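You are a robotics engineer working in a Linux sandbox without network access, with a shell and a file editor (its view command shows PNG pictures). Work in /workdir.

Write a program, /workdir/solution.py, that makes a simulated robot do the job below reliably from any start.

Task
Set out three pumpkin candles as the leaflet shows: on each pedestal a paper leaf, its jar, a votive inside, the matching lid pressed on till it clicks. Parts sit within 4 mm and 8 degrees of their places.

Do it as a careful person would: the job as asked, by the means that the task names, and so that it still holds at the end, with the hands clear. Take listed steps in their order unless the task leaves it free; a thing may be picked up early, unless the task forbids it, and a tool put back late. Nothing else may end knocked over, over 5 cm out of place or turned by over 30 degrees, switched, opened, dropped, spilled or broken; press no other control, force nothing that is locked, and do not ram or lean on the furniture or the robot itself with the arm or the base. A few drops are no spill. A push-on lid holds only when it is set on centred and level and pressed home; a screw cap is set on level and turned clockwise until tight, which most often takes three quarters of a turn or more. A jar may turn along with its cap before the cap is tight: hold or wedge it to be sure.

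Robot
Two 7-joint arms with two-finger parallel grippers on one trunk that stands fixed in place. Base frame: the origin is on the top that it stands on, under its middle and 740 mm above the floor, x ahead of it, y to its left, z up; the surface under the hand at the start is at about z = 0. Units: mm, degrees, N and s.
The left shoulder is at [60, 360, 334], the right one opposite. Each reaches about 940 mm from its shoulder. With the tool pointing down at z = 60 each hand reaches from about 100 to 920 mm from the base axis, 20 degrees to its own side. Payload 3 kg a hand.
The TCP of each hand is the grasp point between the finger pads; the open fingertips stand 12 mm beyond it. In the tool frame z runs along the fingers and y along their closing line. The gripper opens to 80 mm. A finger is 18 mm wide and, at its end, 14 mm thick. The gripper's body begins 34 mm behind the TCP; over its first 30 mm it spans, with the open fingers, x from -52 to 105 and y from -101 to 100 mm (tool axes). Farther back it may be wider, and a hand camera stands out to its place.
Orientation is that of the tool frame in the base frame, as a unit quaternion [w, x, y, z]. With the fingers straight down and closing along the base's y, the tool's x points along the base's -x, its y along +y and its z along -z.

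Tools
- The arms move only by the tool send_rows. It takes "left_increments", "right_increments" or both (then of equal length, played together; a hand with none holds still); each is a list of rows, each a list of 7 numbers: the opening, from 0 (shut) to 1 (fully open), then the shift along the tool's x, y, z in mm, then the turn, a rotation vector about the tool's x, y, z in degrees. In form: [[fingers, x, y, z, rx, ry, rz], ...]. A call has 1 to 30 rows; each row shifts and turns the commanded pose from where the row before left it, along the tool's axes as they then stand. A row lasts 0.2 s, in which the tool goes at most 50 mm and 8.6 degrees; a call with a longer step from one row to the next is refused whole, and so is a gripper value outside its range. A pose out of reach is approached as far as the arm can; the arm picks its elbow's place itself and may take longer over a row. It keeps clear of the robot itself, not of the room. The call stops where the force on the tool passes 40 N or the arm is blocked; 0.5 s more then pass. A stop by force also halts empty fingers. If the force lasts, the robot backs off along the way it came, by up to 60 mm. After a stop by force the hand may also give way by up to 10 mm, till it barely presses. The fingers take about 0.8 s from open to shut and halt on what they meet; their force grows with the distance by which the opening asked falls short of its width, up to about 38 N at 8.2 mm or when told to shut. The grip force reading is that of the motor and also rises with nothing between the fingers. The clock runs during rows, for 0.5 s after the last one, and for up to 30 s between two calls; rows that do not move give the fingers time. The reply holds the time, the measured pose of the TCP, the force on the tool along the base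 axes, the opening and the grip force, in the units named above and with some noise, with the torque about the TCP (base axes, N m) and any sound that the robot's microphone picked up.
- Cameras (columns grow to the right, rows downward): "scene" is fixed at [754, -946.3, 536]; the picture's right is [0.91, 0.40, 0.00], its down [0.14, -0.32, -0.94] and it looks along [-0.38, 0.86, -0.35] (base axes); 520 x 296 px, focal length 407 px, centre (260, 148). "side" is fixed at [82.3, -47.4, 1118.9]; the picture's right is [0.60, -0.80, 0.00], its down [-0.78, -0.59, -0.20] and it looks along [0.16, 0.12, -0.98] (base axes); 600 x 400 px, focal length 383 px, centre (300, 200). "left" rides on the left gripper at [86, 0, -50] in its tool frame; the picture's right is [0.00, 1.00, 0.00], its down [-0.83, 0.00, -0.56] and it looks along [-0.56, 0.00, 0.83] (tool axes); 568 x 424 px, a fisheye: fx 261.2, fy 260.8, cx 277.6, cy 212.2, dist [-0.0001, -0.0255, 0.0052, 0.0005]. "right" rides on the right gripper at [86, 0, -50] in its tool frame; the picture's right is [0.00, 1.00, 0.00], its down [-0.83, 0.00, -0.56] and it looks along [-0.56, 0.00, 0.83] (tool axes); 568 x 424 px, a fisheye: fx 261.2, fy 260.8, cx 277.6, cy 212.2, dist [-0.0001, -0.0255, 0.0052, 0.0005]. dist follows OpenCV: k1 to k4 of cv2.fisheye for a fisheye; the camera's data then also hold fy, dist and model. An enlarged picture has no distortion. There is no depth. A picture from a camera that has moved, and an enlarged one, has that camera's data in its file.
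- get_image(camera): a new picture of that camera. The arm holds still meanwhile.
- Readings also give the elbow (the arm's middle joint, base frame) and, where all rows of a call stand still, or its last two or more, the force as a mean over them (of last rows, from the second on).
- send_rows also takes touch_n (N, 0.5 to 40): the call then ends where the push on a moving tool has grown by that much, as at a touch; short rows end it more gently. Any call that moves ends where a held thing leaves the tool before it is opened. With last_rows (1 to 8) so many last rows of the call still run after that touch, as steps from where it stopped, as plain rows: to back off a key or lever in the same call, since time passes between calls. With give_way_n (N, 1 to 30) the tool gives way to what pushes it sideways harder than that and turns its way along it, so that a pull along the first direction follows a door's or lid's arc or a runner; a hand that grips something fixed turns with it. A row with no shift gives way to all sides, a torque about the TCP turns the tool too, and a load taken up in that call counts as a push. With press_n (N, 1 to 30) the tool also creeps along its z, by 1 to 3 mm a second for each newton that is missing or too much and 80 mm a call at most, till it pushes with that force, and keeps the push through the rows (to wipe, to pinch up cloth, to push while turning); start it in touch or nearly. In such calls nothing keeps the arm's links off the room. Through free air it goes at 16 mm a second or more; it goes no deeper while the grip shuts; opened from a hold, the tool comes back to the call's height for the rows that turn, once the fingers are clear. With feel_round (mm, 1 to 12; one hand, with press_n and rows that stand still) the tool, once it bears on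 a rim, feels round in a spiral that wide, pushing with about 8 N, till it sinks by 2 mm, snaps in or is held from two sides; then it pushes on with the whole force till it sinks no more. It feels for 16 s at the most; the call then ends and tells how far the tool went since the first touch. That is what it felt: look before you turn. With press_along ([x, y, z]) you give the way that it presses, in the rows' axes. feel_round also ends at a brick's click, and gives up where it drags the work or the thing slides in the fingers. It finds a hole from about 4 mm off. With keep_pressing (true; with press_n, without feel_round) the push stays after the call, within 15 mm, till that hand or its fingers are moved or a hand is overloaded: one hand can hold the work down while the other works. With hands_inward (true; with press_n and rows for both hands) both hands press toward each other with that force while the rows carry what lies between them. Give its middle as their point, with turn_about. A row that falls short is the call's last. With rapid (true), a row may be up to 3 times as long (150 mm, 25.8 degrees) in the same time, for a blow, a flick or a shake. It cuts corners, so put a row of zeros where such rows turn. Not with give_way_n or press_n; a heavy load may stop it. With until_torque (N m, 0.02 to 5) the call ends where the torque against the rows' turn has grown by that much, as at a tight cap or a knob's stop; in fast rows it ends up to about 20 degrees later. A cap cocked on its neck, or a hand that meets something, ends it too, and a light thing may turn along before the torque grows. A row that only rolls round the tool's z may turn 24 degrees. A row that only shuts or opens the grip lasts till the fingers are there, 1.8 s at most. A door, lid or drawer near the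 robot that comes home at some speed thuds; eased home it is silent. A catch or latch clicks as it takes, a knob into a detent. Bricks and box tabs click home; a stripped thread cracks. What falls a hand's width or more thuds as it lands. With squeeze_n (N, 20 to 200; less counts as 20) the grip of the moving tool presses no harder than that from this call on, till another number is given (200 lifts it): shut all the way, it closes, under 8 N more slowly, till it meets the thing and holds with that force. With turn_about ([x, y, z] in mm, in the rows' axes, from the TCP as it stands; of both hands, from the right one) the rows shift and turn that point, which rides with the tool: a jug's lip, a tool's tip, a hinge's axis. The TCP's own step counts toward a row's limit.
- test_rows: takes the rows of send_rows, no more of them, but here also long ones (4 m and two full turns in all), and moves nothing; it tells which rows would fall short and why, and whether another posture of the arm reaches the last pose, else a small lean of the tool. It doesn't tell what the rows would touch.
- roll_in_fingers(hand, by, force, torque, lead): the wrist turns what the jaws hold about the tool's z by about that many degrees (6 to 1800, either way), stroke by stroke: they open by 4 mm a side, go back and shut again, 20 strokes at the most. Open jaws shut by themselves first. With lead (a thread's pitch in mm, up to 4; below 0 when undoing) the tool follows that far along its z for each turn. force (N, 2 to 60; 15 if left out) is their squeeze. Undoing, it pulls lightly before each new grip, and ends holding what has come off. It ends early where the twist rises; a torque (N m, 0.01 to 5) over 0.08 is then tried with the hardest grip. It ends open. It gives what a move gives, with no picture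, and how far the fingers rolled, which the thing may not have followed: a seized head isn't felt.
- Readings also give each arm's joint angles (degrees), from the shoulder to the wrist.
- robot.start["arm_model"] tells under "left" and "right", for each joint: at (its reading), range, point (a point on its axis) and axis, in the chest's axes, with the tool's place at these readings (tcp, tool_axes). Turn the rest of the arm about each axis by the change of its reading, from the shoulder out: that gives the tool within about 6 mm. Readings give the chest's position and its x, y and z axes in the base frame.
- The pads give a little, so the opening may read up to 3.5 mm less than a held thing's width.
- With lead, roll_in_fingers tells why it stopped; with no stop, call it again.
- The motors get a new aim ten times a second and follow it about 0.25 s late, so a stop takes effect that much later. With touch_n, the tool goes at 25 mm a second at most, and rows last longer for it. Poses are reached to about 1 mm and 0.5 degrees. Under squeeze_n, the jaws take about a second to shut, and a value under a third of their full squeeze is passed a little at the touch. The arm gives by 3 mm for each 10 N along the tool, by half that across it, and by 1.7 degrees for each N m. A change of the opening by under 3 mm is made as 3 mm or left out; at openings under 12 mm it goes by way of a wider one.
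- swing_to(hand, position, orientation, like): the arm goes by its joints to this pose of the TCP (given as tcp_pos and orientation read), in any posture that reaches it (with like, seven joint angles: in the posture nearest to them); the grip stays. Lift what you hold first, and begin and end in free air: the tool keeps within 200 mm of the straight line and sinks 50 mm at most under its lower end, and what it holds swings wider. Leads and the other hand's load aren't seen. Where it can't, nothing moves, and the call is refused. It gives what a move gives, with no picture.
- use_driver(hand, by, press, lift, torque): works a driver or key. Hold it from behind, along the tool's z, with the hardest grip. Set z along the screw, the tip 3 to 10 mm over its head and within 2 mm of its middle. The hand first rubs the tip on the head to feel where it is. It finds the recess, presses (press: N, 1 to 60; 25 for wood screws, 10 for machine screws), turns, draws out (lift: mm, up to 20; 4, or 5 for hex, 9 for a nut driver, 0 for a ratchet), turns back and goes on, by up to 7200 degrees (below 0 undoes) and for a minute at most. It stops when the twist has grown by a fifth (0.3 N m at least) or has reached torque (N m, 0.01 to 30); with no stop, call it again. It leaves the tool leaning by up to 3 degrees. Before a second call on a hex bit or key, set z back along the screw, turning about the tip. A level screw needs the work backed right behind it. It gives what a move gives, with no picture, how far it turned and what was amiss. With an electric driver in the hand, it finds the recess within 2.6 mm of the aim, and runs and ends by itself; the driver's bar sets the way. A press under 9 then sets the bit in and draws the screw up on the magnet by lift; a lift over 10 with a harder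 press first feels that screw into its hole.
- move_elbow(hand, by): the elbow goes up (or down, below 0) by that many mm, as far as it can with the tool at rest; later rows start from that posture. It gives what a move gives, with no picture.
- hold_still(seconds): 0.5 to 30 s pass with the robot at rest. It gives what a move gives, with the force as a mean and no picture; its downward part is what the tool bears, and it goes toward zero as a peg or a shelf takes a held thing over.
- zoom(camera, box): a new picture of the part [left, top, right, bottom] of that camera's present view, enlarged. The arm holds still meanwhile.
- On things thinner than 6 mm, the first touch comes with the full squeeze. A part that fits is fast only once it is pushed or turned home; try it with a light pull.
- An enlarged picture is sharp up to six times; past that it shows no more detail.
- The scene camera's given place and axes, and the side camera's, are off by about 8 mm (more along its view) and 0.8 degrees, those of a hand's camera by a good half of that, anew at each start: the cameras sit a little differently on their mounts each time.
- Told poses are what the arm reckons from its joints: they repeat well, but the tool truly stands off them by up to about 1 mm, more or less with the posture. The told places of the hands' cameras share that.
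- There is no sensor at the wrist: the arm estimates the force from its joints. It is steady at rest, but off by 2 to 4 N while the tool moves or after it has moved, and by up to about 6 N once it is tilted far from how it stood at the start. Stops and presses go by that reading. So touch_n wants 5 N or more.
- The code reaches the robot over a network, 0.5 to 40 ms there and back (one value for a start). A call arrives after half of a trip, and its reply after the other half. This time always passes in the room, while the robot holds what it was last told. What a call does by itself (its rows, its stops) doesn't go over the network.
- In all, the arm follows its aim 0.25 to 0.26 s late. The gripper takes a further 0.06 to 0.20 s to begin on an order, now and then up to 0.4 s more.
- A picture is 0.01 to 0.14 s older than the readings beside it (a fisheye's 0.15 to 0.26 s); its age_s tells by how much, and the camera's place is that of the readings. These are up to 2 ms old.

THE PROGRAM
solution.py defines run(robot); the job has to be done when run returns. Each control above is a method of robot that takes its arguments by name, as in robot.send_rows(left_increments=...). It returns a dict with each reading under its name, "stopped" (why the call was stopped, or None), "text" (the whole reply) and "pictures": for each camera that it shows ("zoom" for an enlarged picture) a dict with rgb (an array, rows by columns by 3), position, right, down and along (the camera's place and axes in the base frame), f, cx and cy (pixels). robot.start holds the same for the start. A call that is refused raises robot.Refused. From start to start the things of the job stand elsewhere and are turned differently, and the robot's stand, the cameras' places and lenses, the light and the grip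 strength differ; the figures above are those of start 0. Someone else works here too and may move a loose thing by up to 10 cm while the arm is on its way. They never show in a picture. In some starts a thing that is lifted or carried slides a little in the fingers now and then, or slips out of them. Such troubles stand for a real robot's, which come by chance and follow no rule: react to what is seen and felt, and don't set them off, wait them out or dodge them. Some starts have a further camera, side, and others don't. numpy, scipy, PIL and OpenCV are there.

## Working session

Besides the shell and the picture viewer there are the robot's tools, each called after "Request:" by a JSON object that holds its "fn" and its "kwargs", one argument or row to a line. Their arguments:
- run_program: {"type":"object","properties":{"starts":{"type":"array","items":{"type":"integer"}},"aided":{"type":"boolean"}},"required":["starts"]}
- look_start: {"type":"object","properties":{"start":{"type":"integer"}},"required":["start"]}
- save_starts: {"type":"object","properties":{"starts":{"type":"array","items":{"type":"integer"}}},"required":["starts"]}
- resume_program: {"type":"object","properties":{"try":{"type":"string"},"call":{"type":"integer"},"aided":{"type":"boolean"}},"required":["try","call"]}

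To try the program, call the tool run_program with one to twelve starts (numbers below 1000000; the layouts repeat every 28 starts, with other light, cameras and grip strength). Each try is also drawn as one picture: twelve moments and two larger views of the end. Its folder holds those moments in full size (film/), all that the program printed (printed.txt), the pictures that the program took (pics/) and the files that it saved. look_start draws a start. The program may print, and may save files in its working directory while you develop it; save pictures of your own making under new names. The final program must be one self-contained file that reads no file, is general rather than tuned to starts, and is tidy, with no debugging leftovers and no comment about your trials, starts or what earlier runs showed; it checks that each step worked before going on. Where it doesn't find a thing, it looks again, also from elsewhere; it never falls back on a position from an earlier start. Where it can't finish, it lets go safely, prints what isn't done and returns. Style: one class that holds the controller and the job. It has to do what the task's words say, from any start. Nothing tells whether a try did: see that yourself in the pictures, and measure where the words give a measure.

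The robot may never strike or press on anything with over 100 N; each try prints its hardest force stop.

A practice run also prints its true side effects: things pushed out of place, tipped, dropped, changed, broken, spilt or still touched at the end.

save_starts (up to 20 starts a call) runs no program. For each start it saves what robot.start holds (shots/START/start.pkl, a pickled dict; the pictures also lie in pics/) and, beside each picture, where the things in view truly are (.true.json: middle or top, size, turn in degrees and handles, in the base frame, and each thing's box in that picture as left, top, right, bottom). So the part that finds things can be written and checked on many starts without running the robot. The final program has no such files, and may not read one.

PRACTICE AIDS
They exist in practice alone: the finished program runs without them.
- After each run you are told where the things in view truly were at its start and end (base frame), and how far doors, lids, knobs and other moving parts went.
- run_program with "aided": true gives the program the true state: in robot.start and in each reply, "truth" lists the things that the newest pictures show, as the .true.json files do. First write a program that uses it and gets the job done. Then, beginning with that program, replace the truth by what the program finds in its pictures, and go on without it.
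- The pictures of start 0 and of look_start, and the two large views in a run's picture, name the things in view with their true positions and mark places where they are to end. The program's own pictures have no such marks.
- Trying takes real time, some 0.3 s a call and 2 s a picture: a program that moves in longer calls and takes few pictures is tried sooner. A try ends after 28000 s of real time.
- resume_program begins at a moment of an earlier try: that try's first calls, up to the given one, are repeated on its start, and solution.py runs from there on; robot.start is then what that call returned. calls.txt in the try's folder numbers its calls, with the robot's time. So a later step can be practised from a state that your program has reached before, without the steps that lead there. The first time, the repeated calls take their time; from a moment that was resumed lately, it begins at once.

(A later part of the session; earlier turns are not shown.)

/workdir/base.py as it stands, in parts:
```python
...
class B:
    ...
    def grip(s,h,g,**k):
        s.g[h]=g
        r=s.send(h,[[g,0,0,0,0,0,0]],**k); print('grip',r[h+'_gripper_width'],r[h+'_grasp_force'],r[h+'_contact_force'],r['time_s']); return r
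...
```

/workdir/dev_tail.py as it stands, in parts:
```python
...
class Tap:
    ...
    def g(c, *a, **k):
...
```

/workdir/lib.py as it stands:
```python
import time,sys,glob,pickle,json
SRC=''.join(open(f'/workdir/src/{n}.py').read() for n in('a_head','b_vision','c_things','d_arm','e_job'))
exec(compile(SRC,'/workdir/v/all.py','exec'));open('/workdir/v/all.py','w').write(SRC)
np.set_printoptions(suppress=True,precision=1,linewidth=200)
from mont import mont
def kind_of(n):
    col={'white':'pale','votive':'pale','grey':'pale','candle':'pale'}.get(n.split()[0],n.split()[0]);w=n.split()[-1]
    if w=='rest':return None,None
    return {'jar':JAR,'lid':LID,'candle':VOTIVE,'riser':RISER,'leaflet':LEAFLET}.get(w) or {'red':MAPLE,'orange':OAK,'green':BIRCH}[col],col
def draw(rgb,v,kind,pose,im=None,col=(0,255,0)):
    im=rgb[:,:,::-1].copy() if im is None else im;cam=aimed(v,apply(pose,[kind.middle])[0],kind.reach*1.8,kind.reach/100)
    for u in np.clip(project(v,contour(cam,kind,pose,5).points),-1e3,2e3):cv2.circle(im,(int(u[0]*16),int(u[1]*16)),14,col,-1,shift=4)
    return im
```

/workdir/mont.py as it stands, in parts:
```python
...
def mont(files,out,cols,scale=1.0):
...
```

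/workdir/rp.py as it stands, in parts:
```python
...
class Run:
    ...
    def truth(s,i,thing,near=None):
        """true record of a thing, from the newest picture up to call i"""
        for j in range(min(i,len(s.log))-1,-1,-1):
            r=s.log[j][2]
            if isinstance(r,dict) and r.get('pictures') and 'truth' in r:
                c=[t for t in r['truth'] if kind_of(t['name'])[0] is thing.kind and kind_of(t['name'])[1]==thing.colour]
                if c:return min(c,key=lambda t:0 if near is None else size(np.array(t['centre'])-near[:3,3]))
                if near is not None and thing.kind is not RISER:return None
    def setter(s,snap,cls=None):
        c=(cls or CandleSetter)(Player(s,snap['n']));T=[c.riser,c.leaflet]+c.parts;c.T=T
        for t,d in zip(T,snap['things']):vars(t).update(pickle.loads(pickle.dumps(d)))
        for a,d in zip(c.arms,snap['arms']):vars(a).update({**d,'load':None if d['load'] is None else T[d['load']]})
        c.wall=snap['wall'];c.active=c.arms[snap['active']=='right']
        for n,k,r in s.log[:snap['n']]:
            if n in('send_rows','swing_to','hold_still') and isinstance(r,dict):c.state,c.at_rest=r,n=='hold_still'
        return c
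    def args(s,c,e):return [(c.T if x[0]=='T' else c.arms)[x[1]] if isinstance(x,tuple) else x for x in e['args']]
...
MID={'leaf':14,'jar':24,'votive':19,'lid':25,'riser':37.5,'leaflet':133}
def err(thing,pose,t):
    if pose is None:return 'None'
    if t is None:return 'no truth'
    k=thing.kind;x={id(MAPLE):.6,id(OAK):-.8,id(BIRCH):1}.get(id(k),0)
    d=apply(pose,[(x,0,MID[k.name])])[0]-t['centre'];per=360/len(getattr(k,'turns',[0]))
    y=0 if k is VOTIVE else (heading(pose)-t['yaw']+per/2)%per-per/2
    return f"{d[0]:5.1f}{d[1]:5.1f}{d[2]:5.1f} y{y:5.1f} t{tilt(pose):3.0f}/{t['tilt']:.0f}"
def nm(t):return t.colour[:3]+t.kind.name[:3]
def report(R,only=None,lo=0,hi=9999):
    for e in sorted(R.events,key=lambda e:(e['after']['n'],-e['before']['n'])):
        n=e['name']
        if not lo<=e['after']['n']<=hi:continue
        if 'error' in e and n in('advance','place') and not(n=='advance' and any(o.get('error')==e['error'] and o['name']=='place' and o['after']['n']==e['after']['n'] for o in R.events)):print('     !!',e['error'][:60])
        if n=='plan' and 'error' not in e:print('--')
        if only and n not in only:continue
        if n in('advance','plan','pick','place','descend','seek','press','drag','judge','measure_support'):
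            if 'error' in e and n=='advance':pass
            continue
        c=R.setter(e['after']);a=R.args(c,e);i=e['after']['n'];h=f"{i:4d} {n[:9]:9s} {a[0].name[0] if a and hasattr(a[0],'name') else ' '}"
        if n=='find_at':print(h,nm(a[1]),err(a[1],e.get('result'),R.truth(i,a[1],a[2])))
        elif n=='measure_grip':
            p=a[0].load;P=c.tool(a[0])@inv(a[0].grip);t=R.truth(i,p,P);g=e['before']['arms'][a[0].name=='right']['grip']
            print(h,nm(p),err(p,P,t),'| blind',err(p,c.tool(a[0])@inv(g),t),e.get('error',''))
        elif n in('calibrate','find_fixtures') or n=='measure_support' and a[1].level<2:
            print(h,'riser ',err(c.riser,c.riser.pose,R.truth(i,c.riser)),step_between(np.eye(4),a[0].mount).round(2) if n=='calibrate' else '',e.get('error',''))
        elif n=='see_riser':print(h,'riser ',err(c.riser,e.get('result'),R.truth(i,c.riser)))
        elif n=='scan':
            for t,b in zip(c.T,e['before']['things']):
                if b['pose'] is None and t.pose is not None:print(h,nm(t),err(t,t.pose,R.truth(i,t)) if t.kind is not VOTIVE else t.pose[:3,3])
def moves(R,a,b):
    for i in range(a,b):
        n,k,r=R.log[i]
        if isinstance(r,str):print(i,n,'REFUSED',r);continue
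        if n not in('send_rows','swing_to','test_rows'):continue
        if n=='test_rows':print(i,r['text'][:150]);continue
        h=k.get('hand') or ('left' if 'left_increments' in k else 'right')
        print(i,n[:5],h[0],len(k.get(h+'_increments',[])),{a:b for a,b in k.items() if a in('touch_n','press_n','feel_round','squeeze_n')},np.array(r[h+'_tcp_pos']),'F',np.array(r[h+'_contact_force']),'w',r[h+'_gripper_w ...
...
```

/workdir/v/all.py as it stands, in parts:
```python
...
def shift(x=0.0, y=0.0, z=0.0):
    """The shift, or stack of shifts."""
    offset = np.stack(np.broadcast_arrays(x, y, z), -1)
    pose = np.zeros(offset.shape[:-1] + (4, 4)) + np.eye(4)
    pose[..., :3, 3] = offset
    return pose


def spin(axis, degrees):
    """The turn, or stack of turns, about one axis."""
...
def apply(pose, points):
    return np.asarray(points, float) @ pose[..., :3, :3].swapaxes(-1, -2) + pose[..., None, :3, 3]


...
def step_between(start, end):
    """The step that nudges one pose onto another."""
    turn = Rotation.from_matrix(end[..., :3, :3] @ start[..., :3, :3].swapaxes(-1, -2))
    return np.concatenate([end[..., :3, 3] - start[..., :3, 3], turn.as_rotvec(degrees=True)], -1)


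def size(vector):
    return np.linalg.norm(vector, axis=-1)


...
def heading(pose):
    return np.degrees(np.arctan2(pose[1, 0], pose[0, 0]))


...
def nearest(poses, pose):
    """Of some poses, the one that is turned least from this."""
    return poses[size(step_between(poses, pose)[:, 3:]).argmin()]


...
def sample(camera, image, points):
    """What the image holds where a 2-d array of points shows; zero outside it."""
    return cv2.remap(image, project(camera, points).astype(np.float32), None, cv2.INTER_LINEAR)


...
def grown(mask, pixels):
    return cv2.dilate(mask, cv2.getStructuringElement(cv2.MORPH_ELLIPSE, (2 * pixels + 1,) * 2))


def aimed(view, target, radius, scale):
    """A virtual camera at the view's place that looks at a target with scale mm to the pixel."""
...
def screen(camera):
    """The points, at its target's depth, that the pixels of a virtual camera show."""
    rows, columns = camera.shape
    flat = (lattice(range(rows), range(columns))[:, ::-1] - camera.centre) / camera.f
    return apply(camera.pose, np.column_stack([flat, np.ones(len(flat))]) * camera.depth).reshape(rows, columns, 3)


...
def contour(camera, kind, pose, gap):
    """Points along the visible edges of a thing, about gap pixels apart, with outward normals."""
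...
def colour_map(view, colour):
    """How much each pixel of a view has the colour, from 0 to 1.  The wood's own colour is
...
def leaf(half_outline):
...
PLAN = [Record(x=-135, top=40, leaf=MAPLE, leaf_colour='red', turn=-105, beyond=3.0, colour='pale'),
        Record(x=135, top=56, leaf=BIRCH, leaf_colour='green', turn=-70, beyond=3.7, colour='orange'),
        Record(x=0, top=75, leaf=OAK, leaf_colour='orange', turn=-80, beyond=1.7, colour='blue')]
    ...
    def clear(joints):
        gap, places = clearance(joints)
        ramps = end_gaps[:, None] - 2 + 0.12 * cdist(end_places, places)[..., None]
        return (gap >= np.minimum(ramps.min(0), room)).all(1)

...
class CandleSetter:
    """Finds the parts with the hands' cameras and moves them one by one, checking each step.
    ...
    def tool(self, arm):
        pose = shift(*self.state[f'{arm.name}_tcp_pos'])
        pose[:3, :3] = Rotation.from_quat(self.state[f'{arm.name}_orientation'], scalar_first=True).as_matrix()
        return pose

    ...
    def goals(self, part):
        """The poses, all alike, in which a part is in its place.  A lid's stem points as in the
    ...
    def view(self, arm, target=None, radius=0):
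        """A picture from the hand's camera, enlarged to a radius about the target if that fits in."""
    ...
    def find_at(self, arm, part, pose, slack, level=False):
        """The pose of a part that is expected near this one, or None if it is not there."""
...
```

View /workdir/v/edges.png

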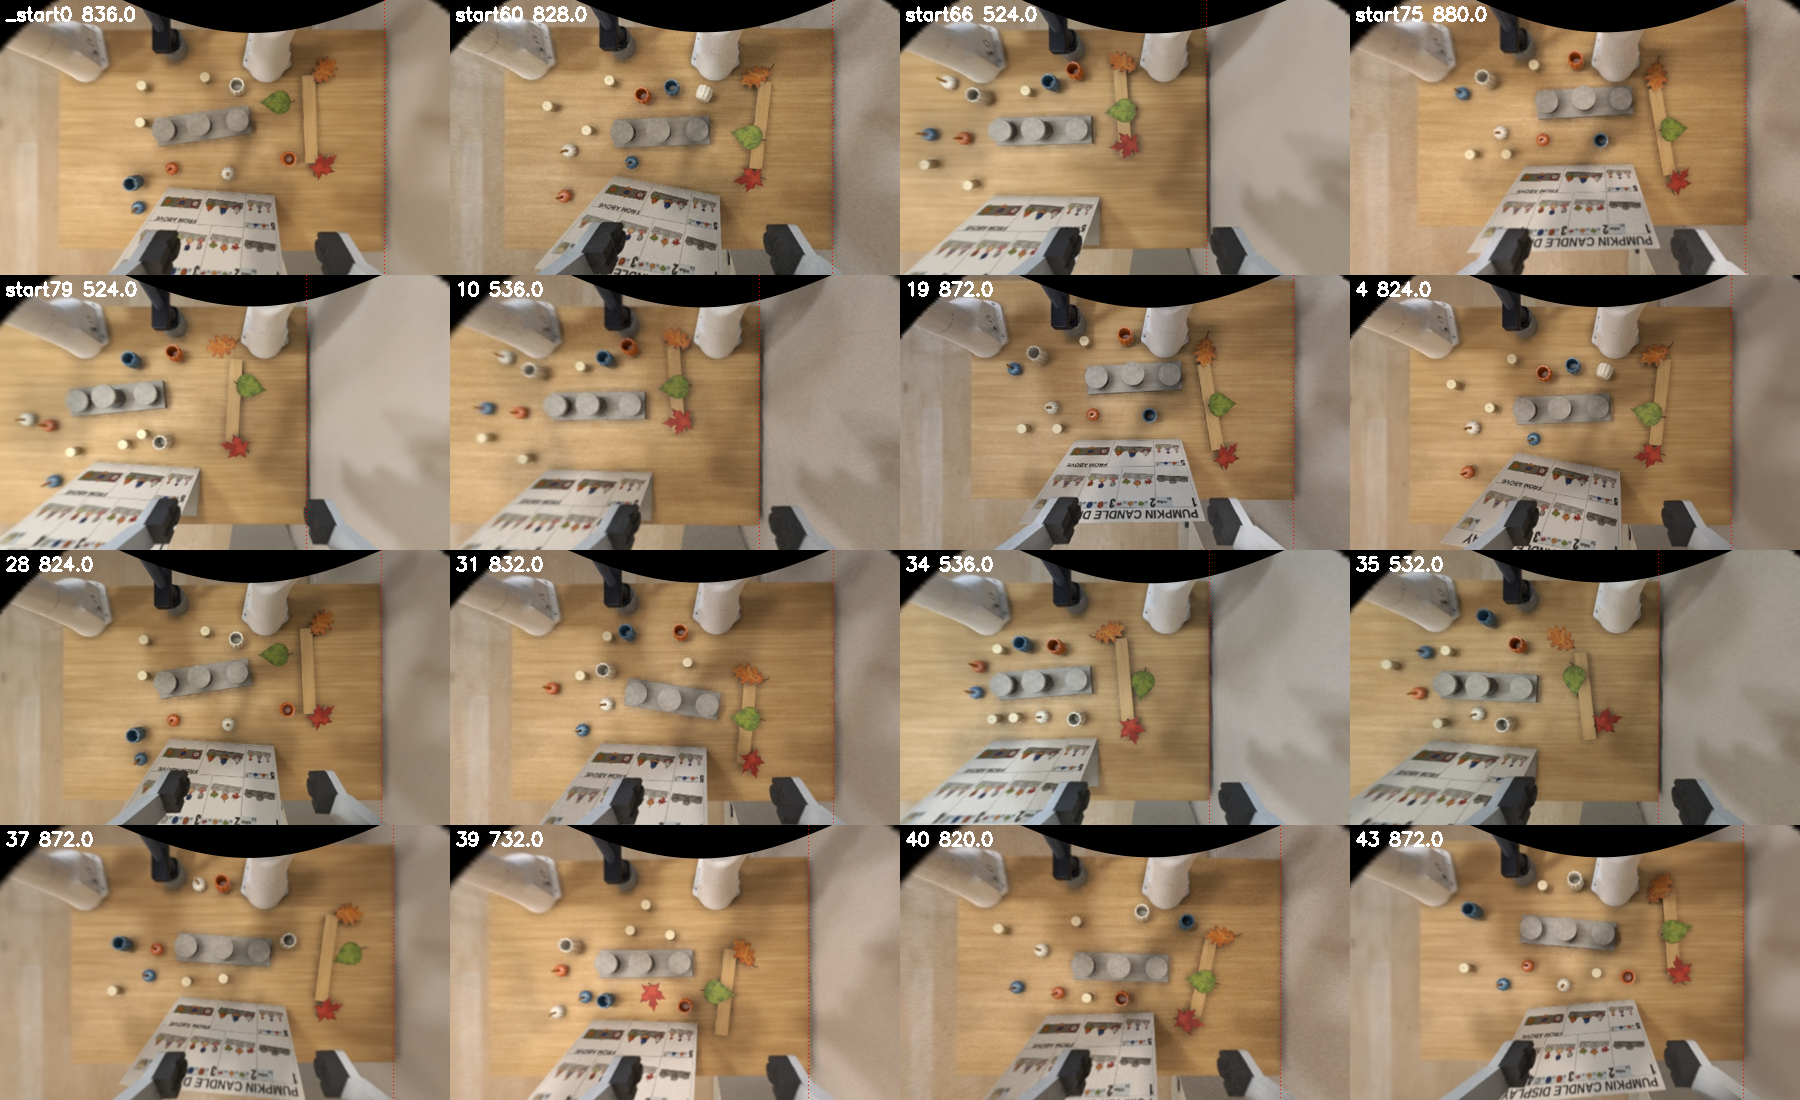

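```bash
cd /workdir && cat > t_q.py <<'E'
"""quality of true and false fits, replayed"""
import rp,lib
from rp import *
G=CandleSetter.find_at.__globals__
rec0=G['recognise'];LOG=[]
def rec(view,kind,colour,guesses,slack,level=False):
    f=rec0(view,kind,colour,guesses,slack,level);f.colour=colour
    cam=aimed(view,apply(f.pose,[kind.middle])[0],kind.reach*1.8,kind.reach/50);pts=screen(cam)
    cover=contour(cam,kind,f.pose,4).cover;hue=sample(view,colour_map(view,colour),pts);op=sample(view,view.open,pts)>0.99
    inner=(cv2.erode(cover,np.ones((5,5)))>0)&op;outer=(grown(cover,12)>0)&(grown(cover,4)==0)&op
    f.inn=hue[inner].mean() if inner.any() else 0;f.out=hue[outer].mean() if outer.any() else 0
    LOG.append(f);return f
G['recognise']=rec
rows=[]
for name in sys.argv[1:]:
    R=Run(name)
    for e in R.events:
        if e['name']!='find_at':continue
        c=R.setter(e['before']);a=R.args(c,e);LOG.clear()
        try:c.find_at(*a)
        except Exception as x:print('exc',x);continue
        f=LOG[-1];t=R.truth(e['after']['n'],a[1],a[2])
        d=size(apply(f.pose,[(0,0,MID[f.kind.name])])[0]-t['centre']) if t else 999
        rows.append((name[-2:],e['after']['n'],nm(a[1]),'hi' if a[2][2,3]>30 else 'lo',d,f.quality,f.shown,f.inn,f.out))
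import collections
by=collections.defaultdict(list)
for r in rows:
    if r[4]>5:print('FALSE',*r[:4],np.round(r[4:],2).tolist())
    else:by[r[2],r[3]].append(r[5:])
for k in sorted(by):
    v=np.array(by[k]);print(*k,len(v),'min',np.round(v.min(0),2).tolist(),'med',np.round(np.median(v,0),2).tolist(),'maxout',v[:,3].max().round(2))
E
python t_q.py 013_start60 013_start66 013_start75 013_start79 011_start0
```

```text
FALSE 60 107 oralea lo [70.48, 0.42, 1.0, 0.28, 0.26]
FALSE 60 111 oralea lo [55.68, 0.47, 1.0, 0.43, 0.25]
FALSE 60 123 oralea lo [38.4, 0.51, 1.0, 0.56, 0.26]
FALSE 60 128 oralea lo [24.43, 0.47, 1.0, 0.77, 0.11]
FALSE 60 163 paljar lo [924.29, 0.19, 1.0, 0.63, 0.56]
FALSE 60 172 paljar lo [848.34, 0.27, 1.0, 0.77, 0.63]
FALSE 60 180 paljar lo [916.97, 0.3, 1.0, 0.74, 0.6]
blujar hi 18 min [0.55, 0.92, 0.37, 0.0] med [0.61, 1.0, 0.69, 0.0] maxout 0.0
blujar lo 5 min [0.56, 1.0, 0.71, 0.0] med [0.58, 1.0, 0.77, 0.0] maxout 0.0
blulid hi 7 min [0.58, 1.0, 0.83, 0.0] med [0.61, 1.0, 0.91, 0.09] maxout 0.19
blulid lo 8 min [0.63, 1.0, 0.77, 0.0] med [0.66, 1.0, 0.9, 0.0] maxout 0.0
grelea hi 9 min [0.68, 1.0, 0.91, 0.0] med [0.71, 1.0, 0.93, 0.0] maxout 0.0
grelea lo 6 min [0.66, 1.0, 0.9, 0.0] med [0.76, 1.0, 0.92, 0.0] maxout 0.0
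orajar hi 28 min [0.49, 0.92, 0.46, 0.0] med [0.61, 1.0, 0.93, 0.0] maxout 0.01
orajar lo 6 min [0.57, 0.72, 0.61, 0.0] med [0.62, 1.0, 0.89, 0.0] maxout 0.0
oralea hi 9 min [0.82, 1.0, 0.94, 0.0] med [0.87, 1.0, 0.98, 0.0] maxout 0.0
oralea lo 22 min [0.84, 0.42, 0.91, 0.0] med [0.88, 0.98, 0.97, 0.0] maxout 0.0
oralid hi 4 min [0.62, 1.0, 0.9, 0.0] med [0.67, 1.0, 0.97, 0.18] maxout 0.31
oralid lo 14 min [0.68, 1.0, 0.96, 0.0] med [0.72, 1.0, 0.98, 0.0] maxout 0.0
paljar hi 12 min [0.45, 0.9, 0.95, 0.02] med [0.53, 1.0, 1.0, 0.34] maxout 0.42
paljar lo 4 min [0.46, 0.66, 0.94, 0.0] med [0.56, 0.93, 0.98, 0.0] maxout 0.1
pallid hi 5 min [0.45, 1.0, 0.89, 0.38] med [0.57, 1.0, 0.9, 0.4] maxout 0.42
pallid lo 5 min [0.6, 1.0, 0.87, 0.0] med [0.61, 1.0, 0.89, 0.0] maxout 0.03
palvot hi 13 min [0.47, 0.43, 0.35, 0.0] med [0.55, 0.79, 0.95, 0.14] maxout 1.0
palvot lo 14 min [0.57, 0.57, 0.27, 0.0] med [0.78, 1.0, 0.91, 0.0] maxout 0.02
redlea hi 25 min [0.81, 0.82, 0.96, 0.0] med [0.9, 1.0, 0.97, 0.0] maxout 0.0
redlea lo 5 min [0.88, 1.0, 0.96, 0.0] med [0.91, 1.0, 0.97, 0.0] maxout 0.0
```

```bash
cd /workdir && python - <<'E'
from rp import *
R=Run('013_start60')
moves(R,428,438)
print([t for t in R.log[437][2].get('truth',[])][:1])
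moves(R,208,231)
E
```

```text
428 every row is in reach
429 send_ l 4 {'touch_n': 12} [453.2  37.5  68.6] F [-0.5 -1.   0.2] w 36.0  
430 send_ l 2 {'touch_n': 8} [453.5  37.3  45.8] F [-2.2  0.4 -0.5] w 36.0  
431 send_ l 2 {'touch_n': 8} [453.3  37.4  38.3] F [ 0.1 -0.3 -0.5] w 36.0  
432 send_ l 1 {'squeeze_n': 200} [453.3  37.4  38.2] F [ 0.  -0.2 -0.3] w 8.5  
433 send_ l 5 {} [461.1  31.  105.7] F [-0.9  0.5  0.2] w 0.0 stopped in row 4 (left hand): the held thing left the tool; the commanded pose is now the measured one 
434 swing l 0 {} [443.8  77.8 264.2] F [-0.9 -0.8  0.6] w 0.0  
[{'name': 'grey candle riser', 'centre': [335.0, 156.0, 38.0], 'size': [370.0, 110.0, 75.0], 'yaw': -88.0, 'tilt': 0, 'foot_top_z': [0.0, 75.0]}]
208 send_ r 1 {} [328.3  43.6 236.1] F [-0.1 -0.7  0.8] w 80.0  
209 swing r 0 {} [340.3  24.6 178.8] F [ 0.6  1.1 -0.7] w 80.0  
212 every row is in reach
213 send_ r 4 {'touch_n': 12} [340.4  24.5 118.3] F [-0.9  0.   1. ] w 80.0  
214 send_ r 2 {'touch_n': 8} [339.8  25.   96. ] F [ 0.3  0.3 -0.3] w 80.0  
215 send_ r 2 {'touch_n': 8} [340.2  24.4  88.8] F [ 0.8 -0.3 -0.5] w 80.0  
216 send_ r 1 {'squeeze_n': 20} [340.2  24.3  88.6] F [ 1.1 -0.3 -0.2] w 58.5  
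217 send_ r 6 {} [339.9  24.3 178.8] F [ 0.3 -0.6 -2.1] w 58.5  
218 swing r 0 {} [341.1  21.7 178.6] F [-0.5  1.3 -0.9] w 58.5  
222 every row is in reach
223 send_ r 4 {'touch_n': 12} [340.5  22.2 118.2] F [-1.4 -0.2  0.5] w 58.5  
224 send_ r 2 {'touch_n': 8} [339.7  21.8  95.7] F [-0.2  0.  -0.3] w 58.2  
225 send_ r 6 {'touch_n': 6} [340.6  22.6  88.9] F [-0.1  0.4  0.3] w 58.2 stopped in row 5 (right hand): the force on the tool changed by as much as was asked; the commanded pose now lies on the row's line, as far along as the tool got 
226 send_ r 1 {} [340.6  22.6  88.8] F [-0.3  0.5  0.5] w 80.0  
227 send_ r 5 {} [340.3  21.4 178.9] F [ 1.2  0.9 -0.4] w 80.0  
228 swing r 0 {} [319.7  34.6 236.6] F [-0.5 -1.2  0.2] w 80.0  
```

```bash
cd /workdir && cat > t_pl.py <<'E'
"""where placement errors come from"""
from rp import *
def run(name):
    R=Run(name)
    for e in sorted(R.events,key=lambda e:e['before']['n']):
        if e['name']!='place':continue
        sub=[o for o in R.events if e['before']['n']<=o['before']['n'] and o['after']['n']<=e['after']['n'] and o is not e]
        d=[o for o in sub if o['name']=='descend'];j=[o for o in sub if o['name']=='judge'];m=[o for o in sub if o['name']=='measure_grip']
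        if not j:continue
        c=R.setter(d[0]['before']);arm,p,contact=R.args(c,d[0]);g=arm.grip;goal=nearest(c.goals(p),contact@inv(g))
        P=c.tool(arm)@inv(g);tg=R.truth(m[0]['after']['n'],p,P);ge=err(p,P,tg)
        c2=R.setter(j[0]['after']);p2=c2.T[d[0]['args'][1][1]]
        t=R.truth(j[0]['after']['n'],p,goal)
        # tool at release
        k=next(i for i in range(d[0]['after']['n'],j[0]['before']['n']) if R.log[i][0]=='send_rows' and list(R.log[i][1].values())[0][0][0]>0)
        c.state=R.log[k-1][2];T=c.tool(arm)
        lean=np.degrees(np.arccos(-g[2,2]));yaw=heading(g@spin(Y,180))
        seen=step_between(goal,p2.pose)[[0,1,5]] if p2.pose is not None else None
        print(name[-2:],f"{k:4d}",arm.name[0],nm(p),f"lean{lean:3.0f} yaw{yaw:5.0f} grip[{ge}] tool",step_between(contact,T)[:3],'true-goal',err(p,goal,t).replace('-','~').replace('~','-')[:23],'(neg) seen',seen,e.get('error','')[:8])
for n in sys.argv[1:]:run(n)
E
python t_pl.py 013_start75 013_start60 013_start79
```

```text
75   83 l redlea lean 45 yaw -161 grip[ -0.1  1.2  1.7 y -0.6 t  0/1] tool [-0.2  0.5  1.7] true-goal  -0.8 -4.6 -0.0 y  4.3  (neg) seen [-1.   6.4 -4.1] it sits 
75  111 r redlea lean 15 yaw    0 grip[ -1.5  0.3  0.1 y -0.7 t  0/0] tool [-0.4  0.3  1.3] true-goal  -2.8 -2.6 -0.0 y  3.3  (neg) seen [ 0.9  4.5 -3. ] it sits 
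75  141 r redlea lean 15 yaw -180 grip[ -2.5  0.5 -0.2 y  0.1 t  0/0] tool [0.1 0.2 0.9] true-goal  -2.8 -2.6 -0.0 y  3.3  (neg) seen [ 1.4  4.  -2.9] it sits 
75  169 l grelea lean  0 yaw -180 grip[ -0.6 -0.2  0.2 y  0.1 t  0/0] tool [-0.3  0.7  1.3] true-goal  -0.8 -1.7 -0.0 y  0.3  (neg) seen [0.4 2.4 0. ] it sits 
75  196 r grelea lean  0 yaw -180 grip[  0.2  0.4 -0.5 y -0.7 t  0/0] tool [ 0.2 -0.2  1.4] true-goal  -0.8  1.3 -0.0 y -0.7  (neg) seen [-0.8 -0.1  1.3] 
75  260 r redlea lean 15 yaw  180 grip[ -2.0  0.8  0.1 y  0.1 t  0/0] tool [0.1 0.  1.1] true-goal  -2.8 -2.6 -0.0 y  3.3  (neg) seen [ 1.3  4.  -3.1] it sits 
75  284 r redlea lean 15 yaw  180 grip[ -1.6  0.1  0.8 y  0.1 t  0/0] tool [-0.1  0.   1.7] true-goal  -2.8 -2.6 -0.0 y  3.3  (neg) seen [ 1.1  4.4 -3.1] it sits 
75  308 r redlea lean 15 yaw  179 grip[ -1.1  0.3  1.0 y  0.1 t  1/0] tool [ 0.6 -0.1  1.4] true-goal  -1.8 -4.6 -0.0 y  4.3  (neg) seen [ 0.6  5.7 -4.4] it sits 
75  336 r oralea lean  0 yaw  180 grip[ -0.0  0.3  0.4 y -0.6 t  0/1] tool [-0.1  0.   0.9] true-goal  -0.2  0.7 -0.0 y -0.7  (neg) seen [-1.1 -0.8  1. ] 
75  360 r redlea lean 15 yaw  -19 grip[ -2.3  1.0  0.3 y  1.1 t  1/2] tool [-0.   0.2  1.2] true-goal  -2.8 -2.6 -0.0 y  4.3  (neg) seen [ 0.7  3.7 -3.8] it sits 
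75  390 r redlea lean 16 yaw  -20 grip[ -2.0  1.0 -0.8 y  1.9 t  1/1] tool [ 0.3 -0.2  2.2] true-goal  -2.8 -2.6 -0.0 y  4.3  (neg) seen [ 1.2  3.3 -4.4] it sits 
75  420 r redlea lean  6 yaw  -17 grip[ -2.5  1.3  5.9 y -0.3 t  9/1] tool [-0.   0.3  1.7] true-goal  -4.8 -1.6 -0.0 y  2.3  (neg) seen [ 2.7  2.3 -1.7] it sits 
75  450 r redlea lean 15 yaw  -19 grip[ -2.0 -0.1  0.3 y  0.9 t  1/2] tool [-0.1  0.3  1.6] true-goal  -2.8 -2.6 -0.0 y  4.3  (neg) seen [ 1.1  4.1 -4. ] it sits 
75  491 l orajar lean 45 yaw -126 grip[  0.0  1.7  0.5 y  0.6 t  0/0] tool [-0.1 -0.1  0.3] true-goal   0.5  2.1 -0.0 y  0.3  (neg) seen [-0.4 -1.1 -0.6] 
75  518 r blujar lean 20 yaw   54 grip[ -0.1 -0.1 -0.4 y  2.3 t  5/0] tool [-0.5  0.4 -0.3] true-goal  -0.4 -0.1 -0.0 y  2.3  (neg) seen [-1.2  1.4 -4.3] 
75  546 r palvot lean 15 yaw   36 grip[  0.3 -1.0  0.0 y  0.0 t  0/0] tool [ 0.1 -0.3 -0.7] true-goal   0.8  1.2 -0.0 y  0.0  (neg) seen [-0.6  2.8 -6.4] 
75  570 r palvot lean 15 yaw   72 grip[  0.1 -0.9 -0.3 y  0.0 t  0/0] tool [-0.2 -0.1  0.4] true-goal   0.1 -1.0 -0.0 y  0.0  (neg) seen [-1.3  0.2  6.1] 
75  596 l oralid lean 15 yaw   -0 grip[ -0.6  2.3  0.1 y -0.7 t  0/0] tool [ 0.6 -0.9  0.1] true-goal  -0.7  1.5 -0.0 y -0.7  (neg) seen [-0.   0.7 -0.3] 
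75  646 r blulid lean 30 yaw    0 grip[  0.1  0.7 -0.5 y -0.8 t  0/0] tool [ 0.5  0.8 -0.2] true-goal  -0.1  0.4 -0.0 y -0.7  (neg) seen [-0.8 -0.6 -1.2] 
60   70 l redlea lean 17 yaw  180 grip[ -0.1 -0.2  2.5 y -0.3 t  2/3] tool [ 0.3 -0.   2.1] true-goal  -0.3 -0.2 -0.0 y  0.4  (neg) seen [ 0.8  1.8 -0.2] 
60   95 l grelea lean 17 yaw  180 grip[ -0.7 -0.3  1.3 y  0.6 t  2/2] tool [ 0.  -0.1  1.7] true-goal  -0.8 -0.5 -0.0 y  0.4  (neg) seen [ 0.7 -0.1 -0. ] 
60  151 l oralea lean 15 yaw -180 grip[ -0.9 -0.2  2.1 y  0.5 t  0/0] tool [ 0.3 -0.   1.9] true-goal  -1.0 -0.0 -0.0 y  0.4  (neg) seen [ 0.4  0.6 -0.5] 
60  202 r orajar lean  0 yaw   18 grip[ -0.2 -1.3  0.2 y -1.7 t  0/0] tool [-0.   0.5 -0.1] true-goal  -0.5 -0.7 -0.0 y -1.6  (neg) seen [-0.3  2.5  2.4] it sits 
60  226 r orajar lean  0 yaw   90 grip[ -1.1  0.7  0.0 y  0.6 t  0/0] tool [-0.1  0.5  0.3] true-goal  -0.5  0.3 -0.0 y  5.4  (neg) seen [ 0.5  1.1 -8. ] it sits 
60  250 r orajar lean  0 yaw   18 grip[  0.6  1.2  0.0 y -2.7 t  0/0] tool [0.2 0.1 0.3] true-goal   0.5  0.3 -0.0 y -2.6  (neg) seen [-0.9  0.7  0.8] 
60  274 r blujar lean 15 yaw  -18 grip[ -0.8 -0.7 -0.1 y -0.8 t  0/0] tool [0.6 0.2 0.2] true-goal  -1.1 -0.8 -0.0 y -0.6  (neg) seen [ 1.2  2.4 -1.7] it sits 
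60  298 r blujar lean  0 yaw   90 grip[ -1.1  0.7  0.1 y -2.5 t  0/0] tool [-0.3  0.5 -0.1] true-goal  -1.1 -0.8 -0.0 y -2.6  (neg) seen [0.8 0.8 1.7] 
60  368 l palvot lean  0 yaw -126 grip[ -0.2  1.6 -0.3 y  0.0 t  0/0] tool [-0.2 -0.1  0.1] true-goal  -0.1  1.0 -0.0 y  0.0  (neg) seen [-0.6  0.5  0.9] 
60  390 l palvot lean 15 yaw  -90 grip[ -0.2  0.9 -0.5 y  0.0 t  0/0] tool [ 0.  -0.5  0.2] true-goal  -0.7  1.2 -0.0 y  0.0  (neg) seen [ 0.4 -1.8  2.5] 
60  417 r oralid lean  2 yaw -179 grip[ -1.1 -0.6 -0.0 y -1.4 t  2/0] tool [0.4 0.8 0.3] true-goal  -0.9 -1.9 -0.0 y -1.6  (neg) seen [0.  1.  0.4] 
60  457 l blulid lean  0 yaw    0 grip[  0.3  1.3 -0.2 y -0.5 t  0/0] tool [ 0.4 -0.6 -0. ] true-goal  -0.6  2.4 -0.0 y -0.6  (neg) seen [ 0.  -0.1 -0. ] 
79   83 l redlea lean  0 yaw -180 grip[ -0.4 -1.0  1.5 y -0.8 t  0/3] tool [ 0.3 -0.1  1.2] true-goal  -0.8 -1.5 -0.1 y -2.0  (neg) seen [-1.7  2.2  1.2] it sits 
79  117 l redlea lean  0 yaw -179 grip[ -0.6 -0.1  1.3 y  0.2 t  0/0] tool [0.2 0.2 0.9] true-goal  -0.8 -0.5 -0.1 y  0.0  (neg) seen [-1.6  1.1  0.1] 
79  147 r grelea lean  2 yaw   19 grip[  1.9  1.0 -1.3 y -0.3 t  2/2] tool [-0.4 -0.5  0.6] true-goal   2.2  1.1 -0.1 y  0.0  (neg) seen [-1.7  0.5 -0. ] 
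79  236 l oralea lean 15 yaw    0 grip[  0.0 -0.3  1.2 y  0.2 t  0/0] tool [0.1 0.  1.1] true-goal  -0.3 -0.1 -0.1 y  0.0  (neg) seen [0.  1.3 0. ] 
79  261 l paljar lean  0 yaw  -90 grip[  0.5  0.2 -0.2 y -1.7 t  0/0] tool [ 0.2 -0.5  0.1] true-goal  -0.3  1.2 -0.1 y -2.0  (neg) seen [-1.4  0.1 -1. ] 
79  287 r orajar lean 15 yaw -162 grip[ -0.5 -0.6  2.1 y -3.9 t  0/1] tool [0.  0.1 5. ] true-goal  -1.0 -1.9 -0.1 y -9.0  (neg) seen [-0.   2.7  7.6] it sits 
79  314 l orajar lean  0 yaw -108 grip[  1.2  1.2 -0.2 y -0.7 t  0/0] tool [-0.1 -0.2 -0.1] true-goal   1.0  1.1 -0.1 y -1.0  (neg) seen [-0.6  0.2  1.8] 
79  340 l blujar lean  0 yaw   -0 grip[  1.0  0.3  0.0 y -1.6 t  0/0] tool [ 0.6 -0.4 -0. ] true-goal  -0.2  1.6 -0.1 y -2.0  (neg) seen [-0.7 -0.6  0.5] 
79  367 r palvot lean 30 yaw  -72 grip[  0.0  0.2  0.6 y  0.0 t  0/0] tool [ 0.3 -0.3 -0.1] true-goal   0.1  0.1 -0.1 y  0.0  (neg) seen [-0.4  0.  -5.2] 
79  389 r palvot lean 15 yaw    0 grip[ -0.8 -0.2  0.4 y  0.0 t  0/0] tool [0.1 0.1 0.1] true-goal  -0.7 -1.2 -0.1 y  0.0  (neg) seen [ 0.7  2.8 -0.4] 
79  414 l palvot lean  1 yaw -144 grip[ -1.0  0.2 -0.3 y  0.0 t  1/0] tool [ 0.  -0.   0.6] true-goal  -1.5  0.4 -0.1 y  0.0  (neg) seen [ 0.8  0.5 -4.5] 
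79  441 r pallid lean 30 yaw -162 grip[ -0.2 -0.9 -1.0 y -6.0 t  0/4] tool [ 0.9 -0.3 -0.2] true-goal  -3.4 -2.0 -0.1 y -7.0  (neg) seen [ 2.   2.5 14.1] 
79  466 r oralid lean  0 yaw  180 grip[ -0.8  1.8 -0.8 y -0.9 t  0/1] tool [ 0.5  0.9 -0.2] true-goal  -0.6  1.3 -0.1 y -1.0  (neg) seen [-0.3 -1.  -1. ] 
79  493 r blulid lean 31 yaw    3 grip[ -2.0 -0.4 -1.2 y -3.3 t  2/0] tool [ 0.4  1.1 -0.7] true-goal  -1.5  0.4 -0.1 y -3.0  (neg) seen [-0.   0.1  0.7] 
```

```bash
cd /workdir && python - <<'E'
from rp import *
R=Run('013_start75')
ix=[i for i in R.file if 130<i<150];print(ix)
mont([R.file[i] for i in ix][:6],'v/a.png',3,0.9)
moves(R,133,146)
for t in R.log[0][2]['truth']:
    if 'riser' in t['name'] or 'rest' in t['name']:print(t)
E
```

```text
[135, 136, 145, 146]
133 swing r 0 {} [276.9 362.4 151.6] F [-1.3  2.5  1. ] w 3.5  
137 every row is in reach
138 send_ r 4 {'touch_n': 12} [261.6 365.6  93.7] F [-0.1  2.3  1.2] w 3.5  
139 send_ r 2 {'touch_n': 8} [261.7 365.6  70.7] F [0.4 1.6 1.2] w 3.5  
140 send_ r 4 {'touch_n': 6} [261.9 365.7  64.5] F [-1.3  0.9  2.1] w 3.5  
141 send_ r 1 {} [261.9 365.7  64.5] F [-1.3  0.9  2.1] w 31.6  
142 send_ r 6 {} [276.9 362.4 151.8] F [-1.5  1.1  0.7] w 31.6  
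143 swing r 0 {} [258.2 346.8 184.7] F [ 0.1  3.7 -0.7] w 31.6  
{'name': 'grey candle riser', 'centre': [217.0, 241.0, 38.0], 'size': [370.0, 110.0, 75.0], 'yaw': -87.0, 'tilt': 0, 'foot_top_z': [0.0, 75.0]}
{'name': 'leaf rest', 'centre': [329.0, 539.0, 8.0], 'size': [50.0, 340.0, 16.0], 'yaw': -80.0, 'tilt': 0, 'foot_top_z': [0.0, 16.0]}
```

View /workdir/v/a.png

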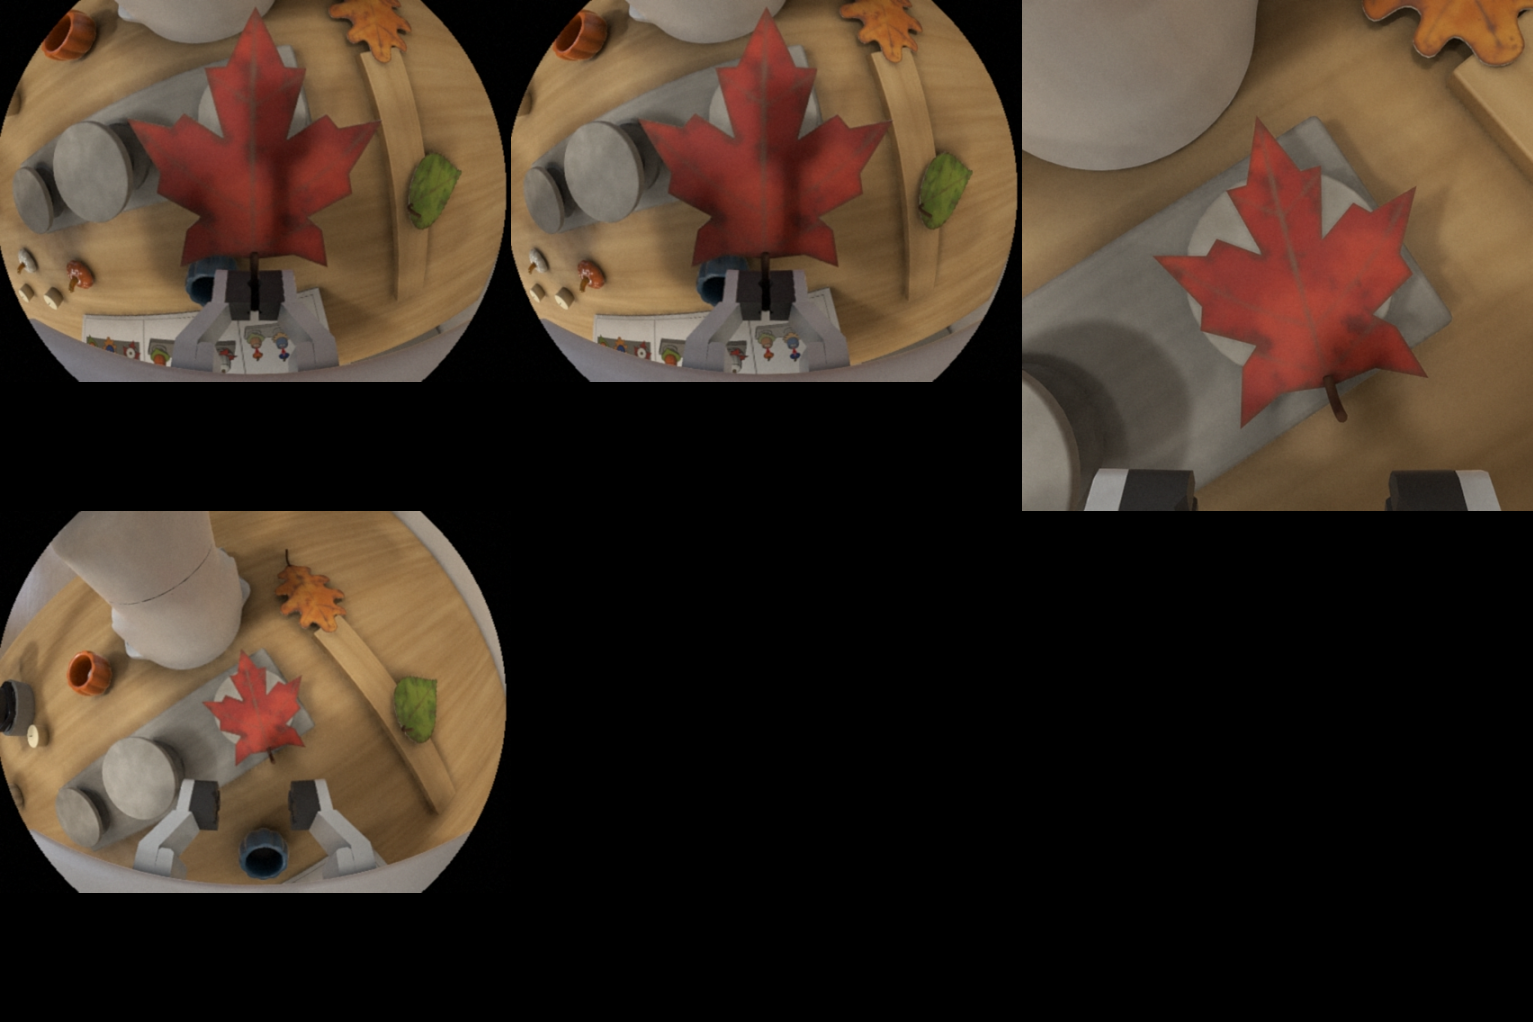

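```bash
cd /workdir && python - <<'E'
from rp import *
R=Run('013_start75')
for e in R.events:
    if e['name']=='judge' and e['args'][1][1]==2:
        c=R.setter(e['after']);p=c.T[2];b=c.arms[0].shoulder[:3,3]
        tip=apply(p.pose,[(61.3,0,0)])[0];g=apply(c.goals(p)[0],[(61.3,0,0)])[0]
        print('tip',tip,size((tip-b)[:2]).round(1),'goal tip',g,size((g-b)[:2]).round(1),'stalk moved',(apply(p.pose,[(-58,0,0)])-apply(c.goals(p)[0],[(-58,0,0)]))[0])
print(b)
# all layouts: nearest approach of leaf goal outlines to the bases
import os
out=[]
for s in sorted(os.listdir('shots'),key=int):
    f=glob.glob(f'shots/{s}/**/*.true.json',recursive=True);T={}
    for x in f:
        d=json.load(open(x));d=d if isinstance(d,list) else d.get('things',d)
        for t in d:T[t['name']]=t
    t=T.get('grey candle riser')
    if not t:continue
    Rz=shift(*t['centre'][:2])@spin(Z,t['yaw']);m=1e9
    for p in PLAN:
        P=apply(Rz@shift(p.x,0,p.top)@spin(Z,p.turn)@shift(p.beyond),p.leaf.layers[1][0])
        m=min(m,*[size(P[:,:2]-(60,y)).min() for y in(360,-360)])
    out.append((int(s),int(m)))
print(out)
E
```

```text
tip [144.8 400.3  40.1] 93.7 goal tip [144.8 389.7  40. ] 89.6 stalk moved [-2.   2.4  0.1]
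tip [146.4 397.3  40.1] 93.9 goal tip [144.8 389.7  40. ] 89.6 stalk moved [0.2 1.5 0.1]
tip [146.9 396.7  40. ] 94.2 goal tip [144.8 389.7  40. ] 89.6 stalk moved [0.7 1.1 0.1]
tip [146.9 396.9  40. ] 94.2 goal tip [144.8 389.7  40. ] 89.6 stalk moved [0.6 0.9 0.1]
tip [146.7 397.3  40. ] 94.2 goal tip [144.8 389.7  40. ] 89.6 stalk moved [0.4 1.4 0.1]
tip [146.5 399.9  40. ] 95.1 goal tip [144.8 389.7  40. ] 89.6 stalk moved [-0.4  1.4  0.1]
tip [146.4 397.3  40.1] 94.0 goal tip [144.8 389.7  40. ] 89.6 stalk moved [-0.2 -0.   0.1]
tip [147.1 397.5  40.1] 94.6 goal tip [144.8 389.7  40. ] 89.6 stalk moved [ 0.1 -1.   0.1]
tip [147.9 393.7  40.1] 94.0 goal tip [144.8 389.7  40. ] 89.6 stalk moved [2.4 0.6 0.1]
tip [146.9 397.8  40.1] 94.6 goal tip [144.8 389.7  40. ] 89.6 stalk moved [0.2 0.2 0.1]
[ 60.2 359.9 334. ]
[(0, 194), (1, 236), (2, 220), (3, 300), (4, 214), (5, 306), (6, 224), (7, 227), (8, 228), (9, 185), (10, 220), (11, 257), (12, 247), (13, 212), (14, 253), (15, 146), (16, 266), (17, 237), (18, 194), (19, 91), (20, 219), (21, 223), (22, 270), (23, 188), (24, 207), (25, 223), (26, 200), (27, 225), (28, 194), (29, 236), (32, 214)]
```

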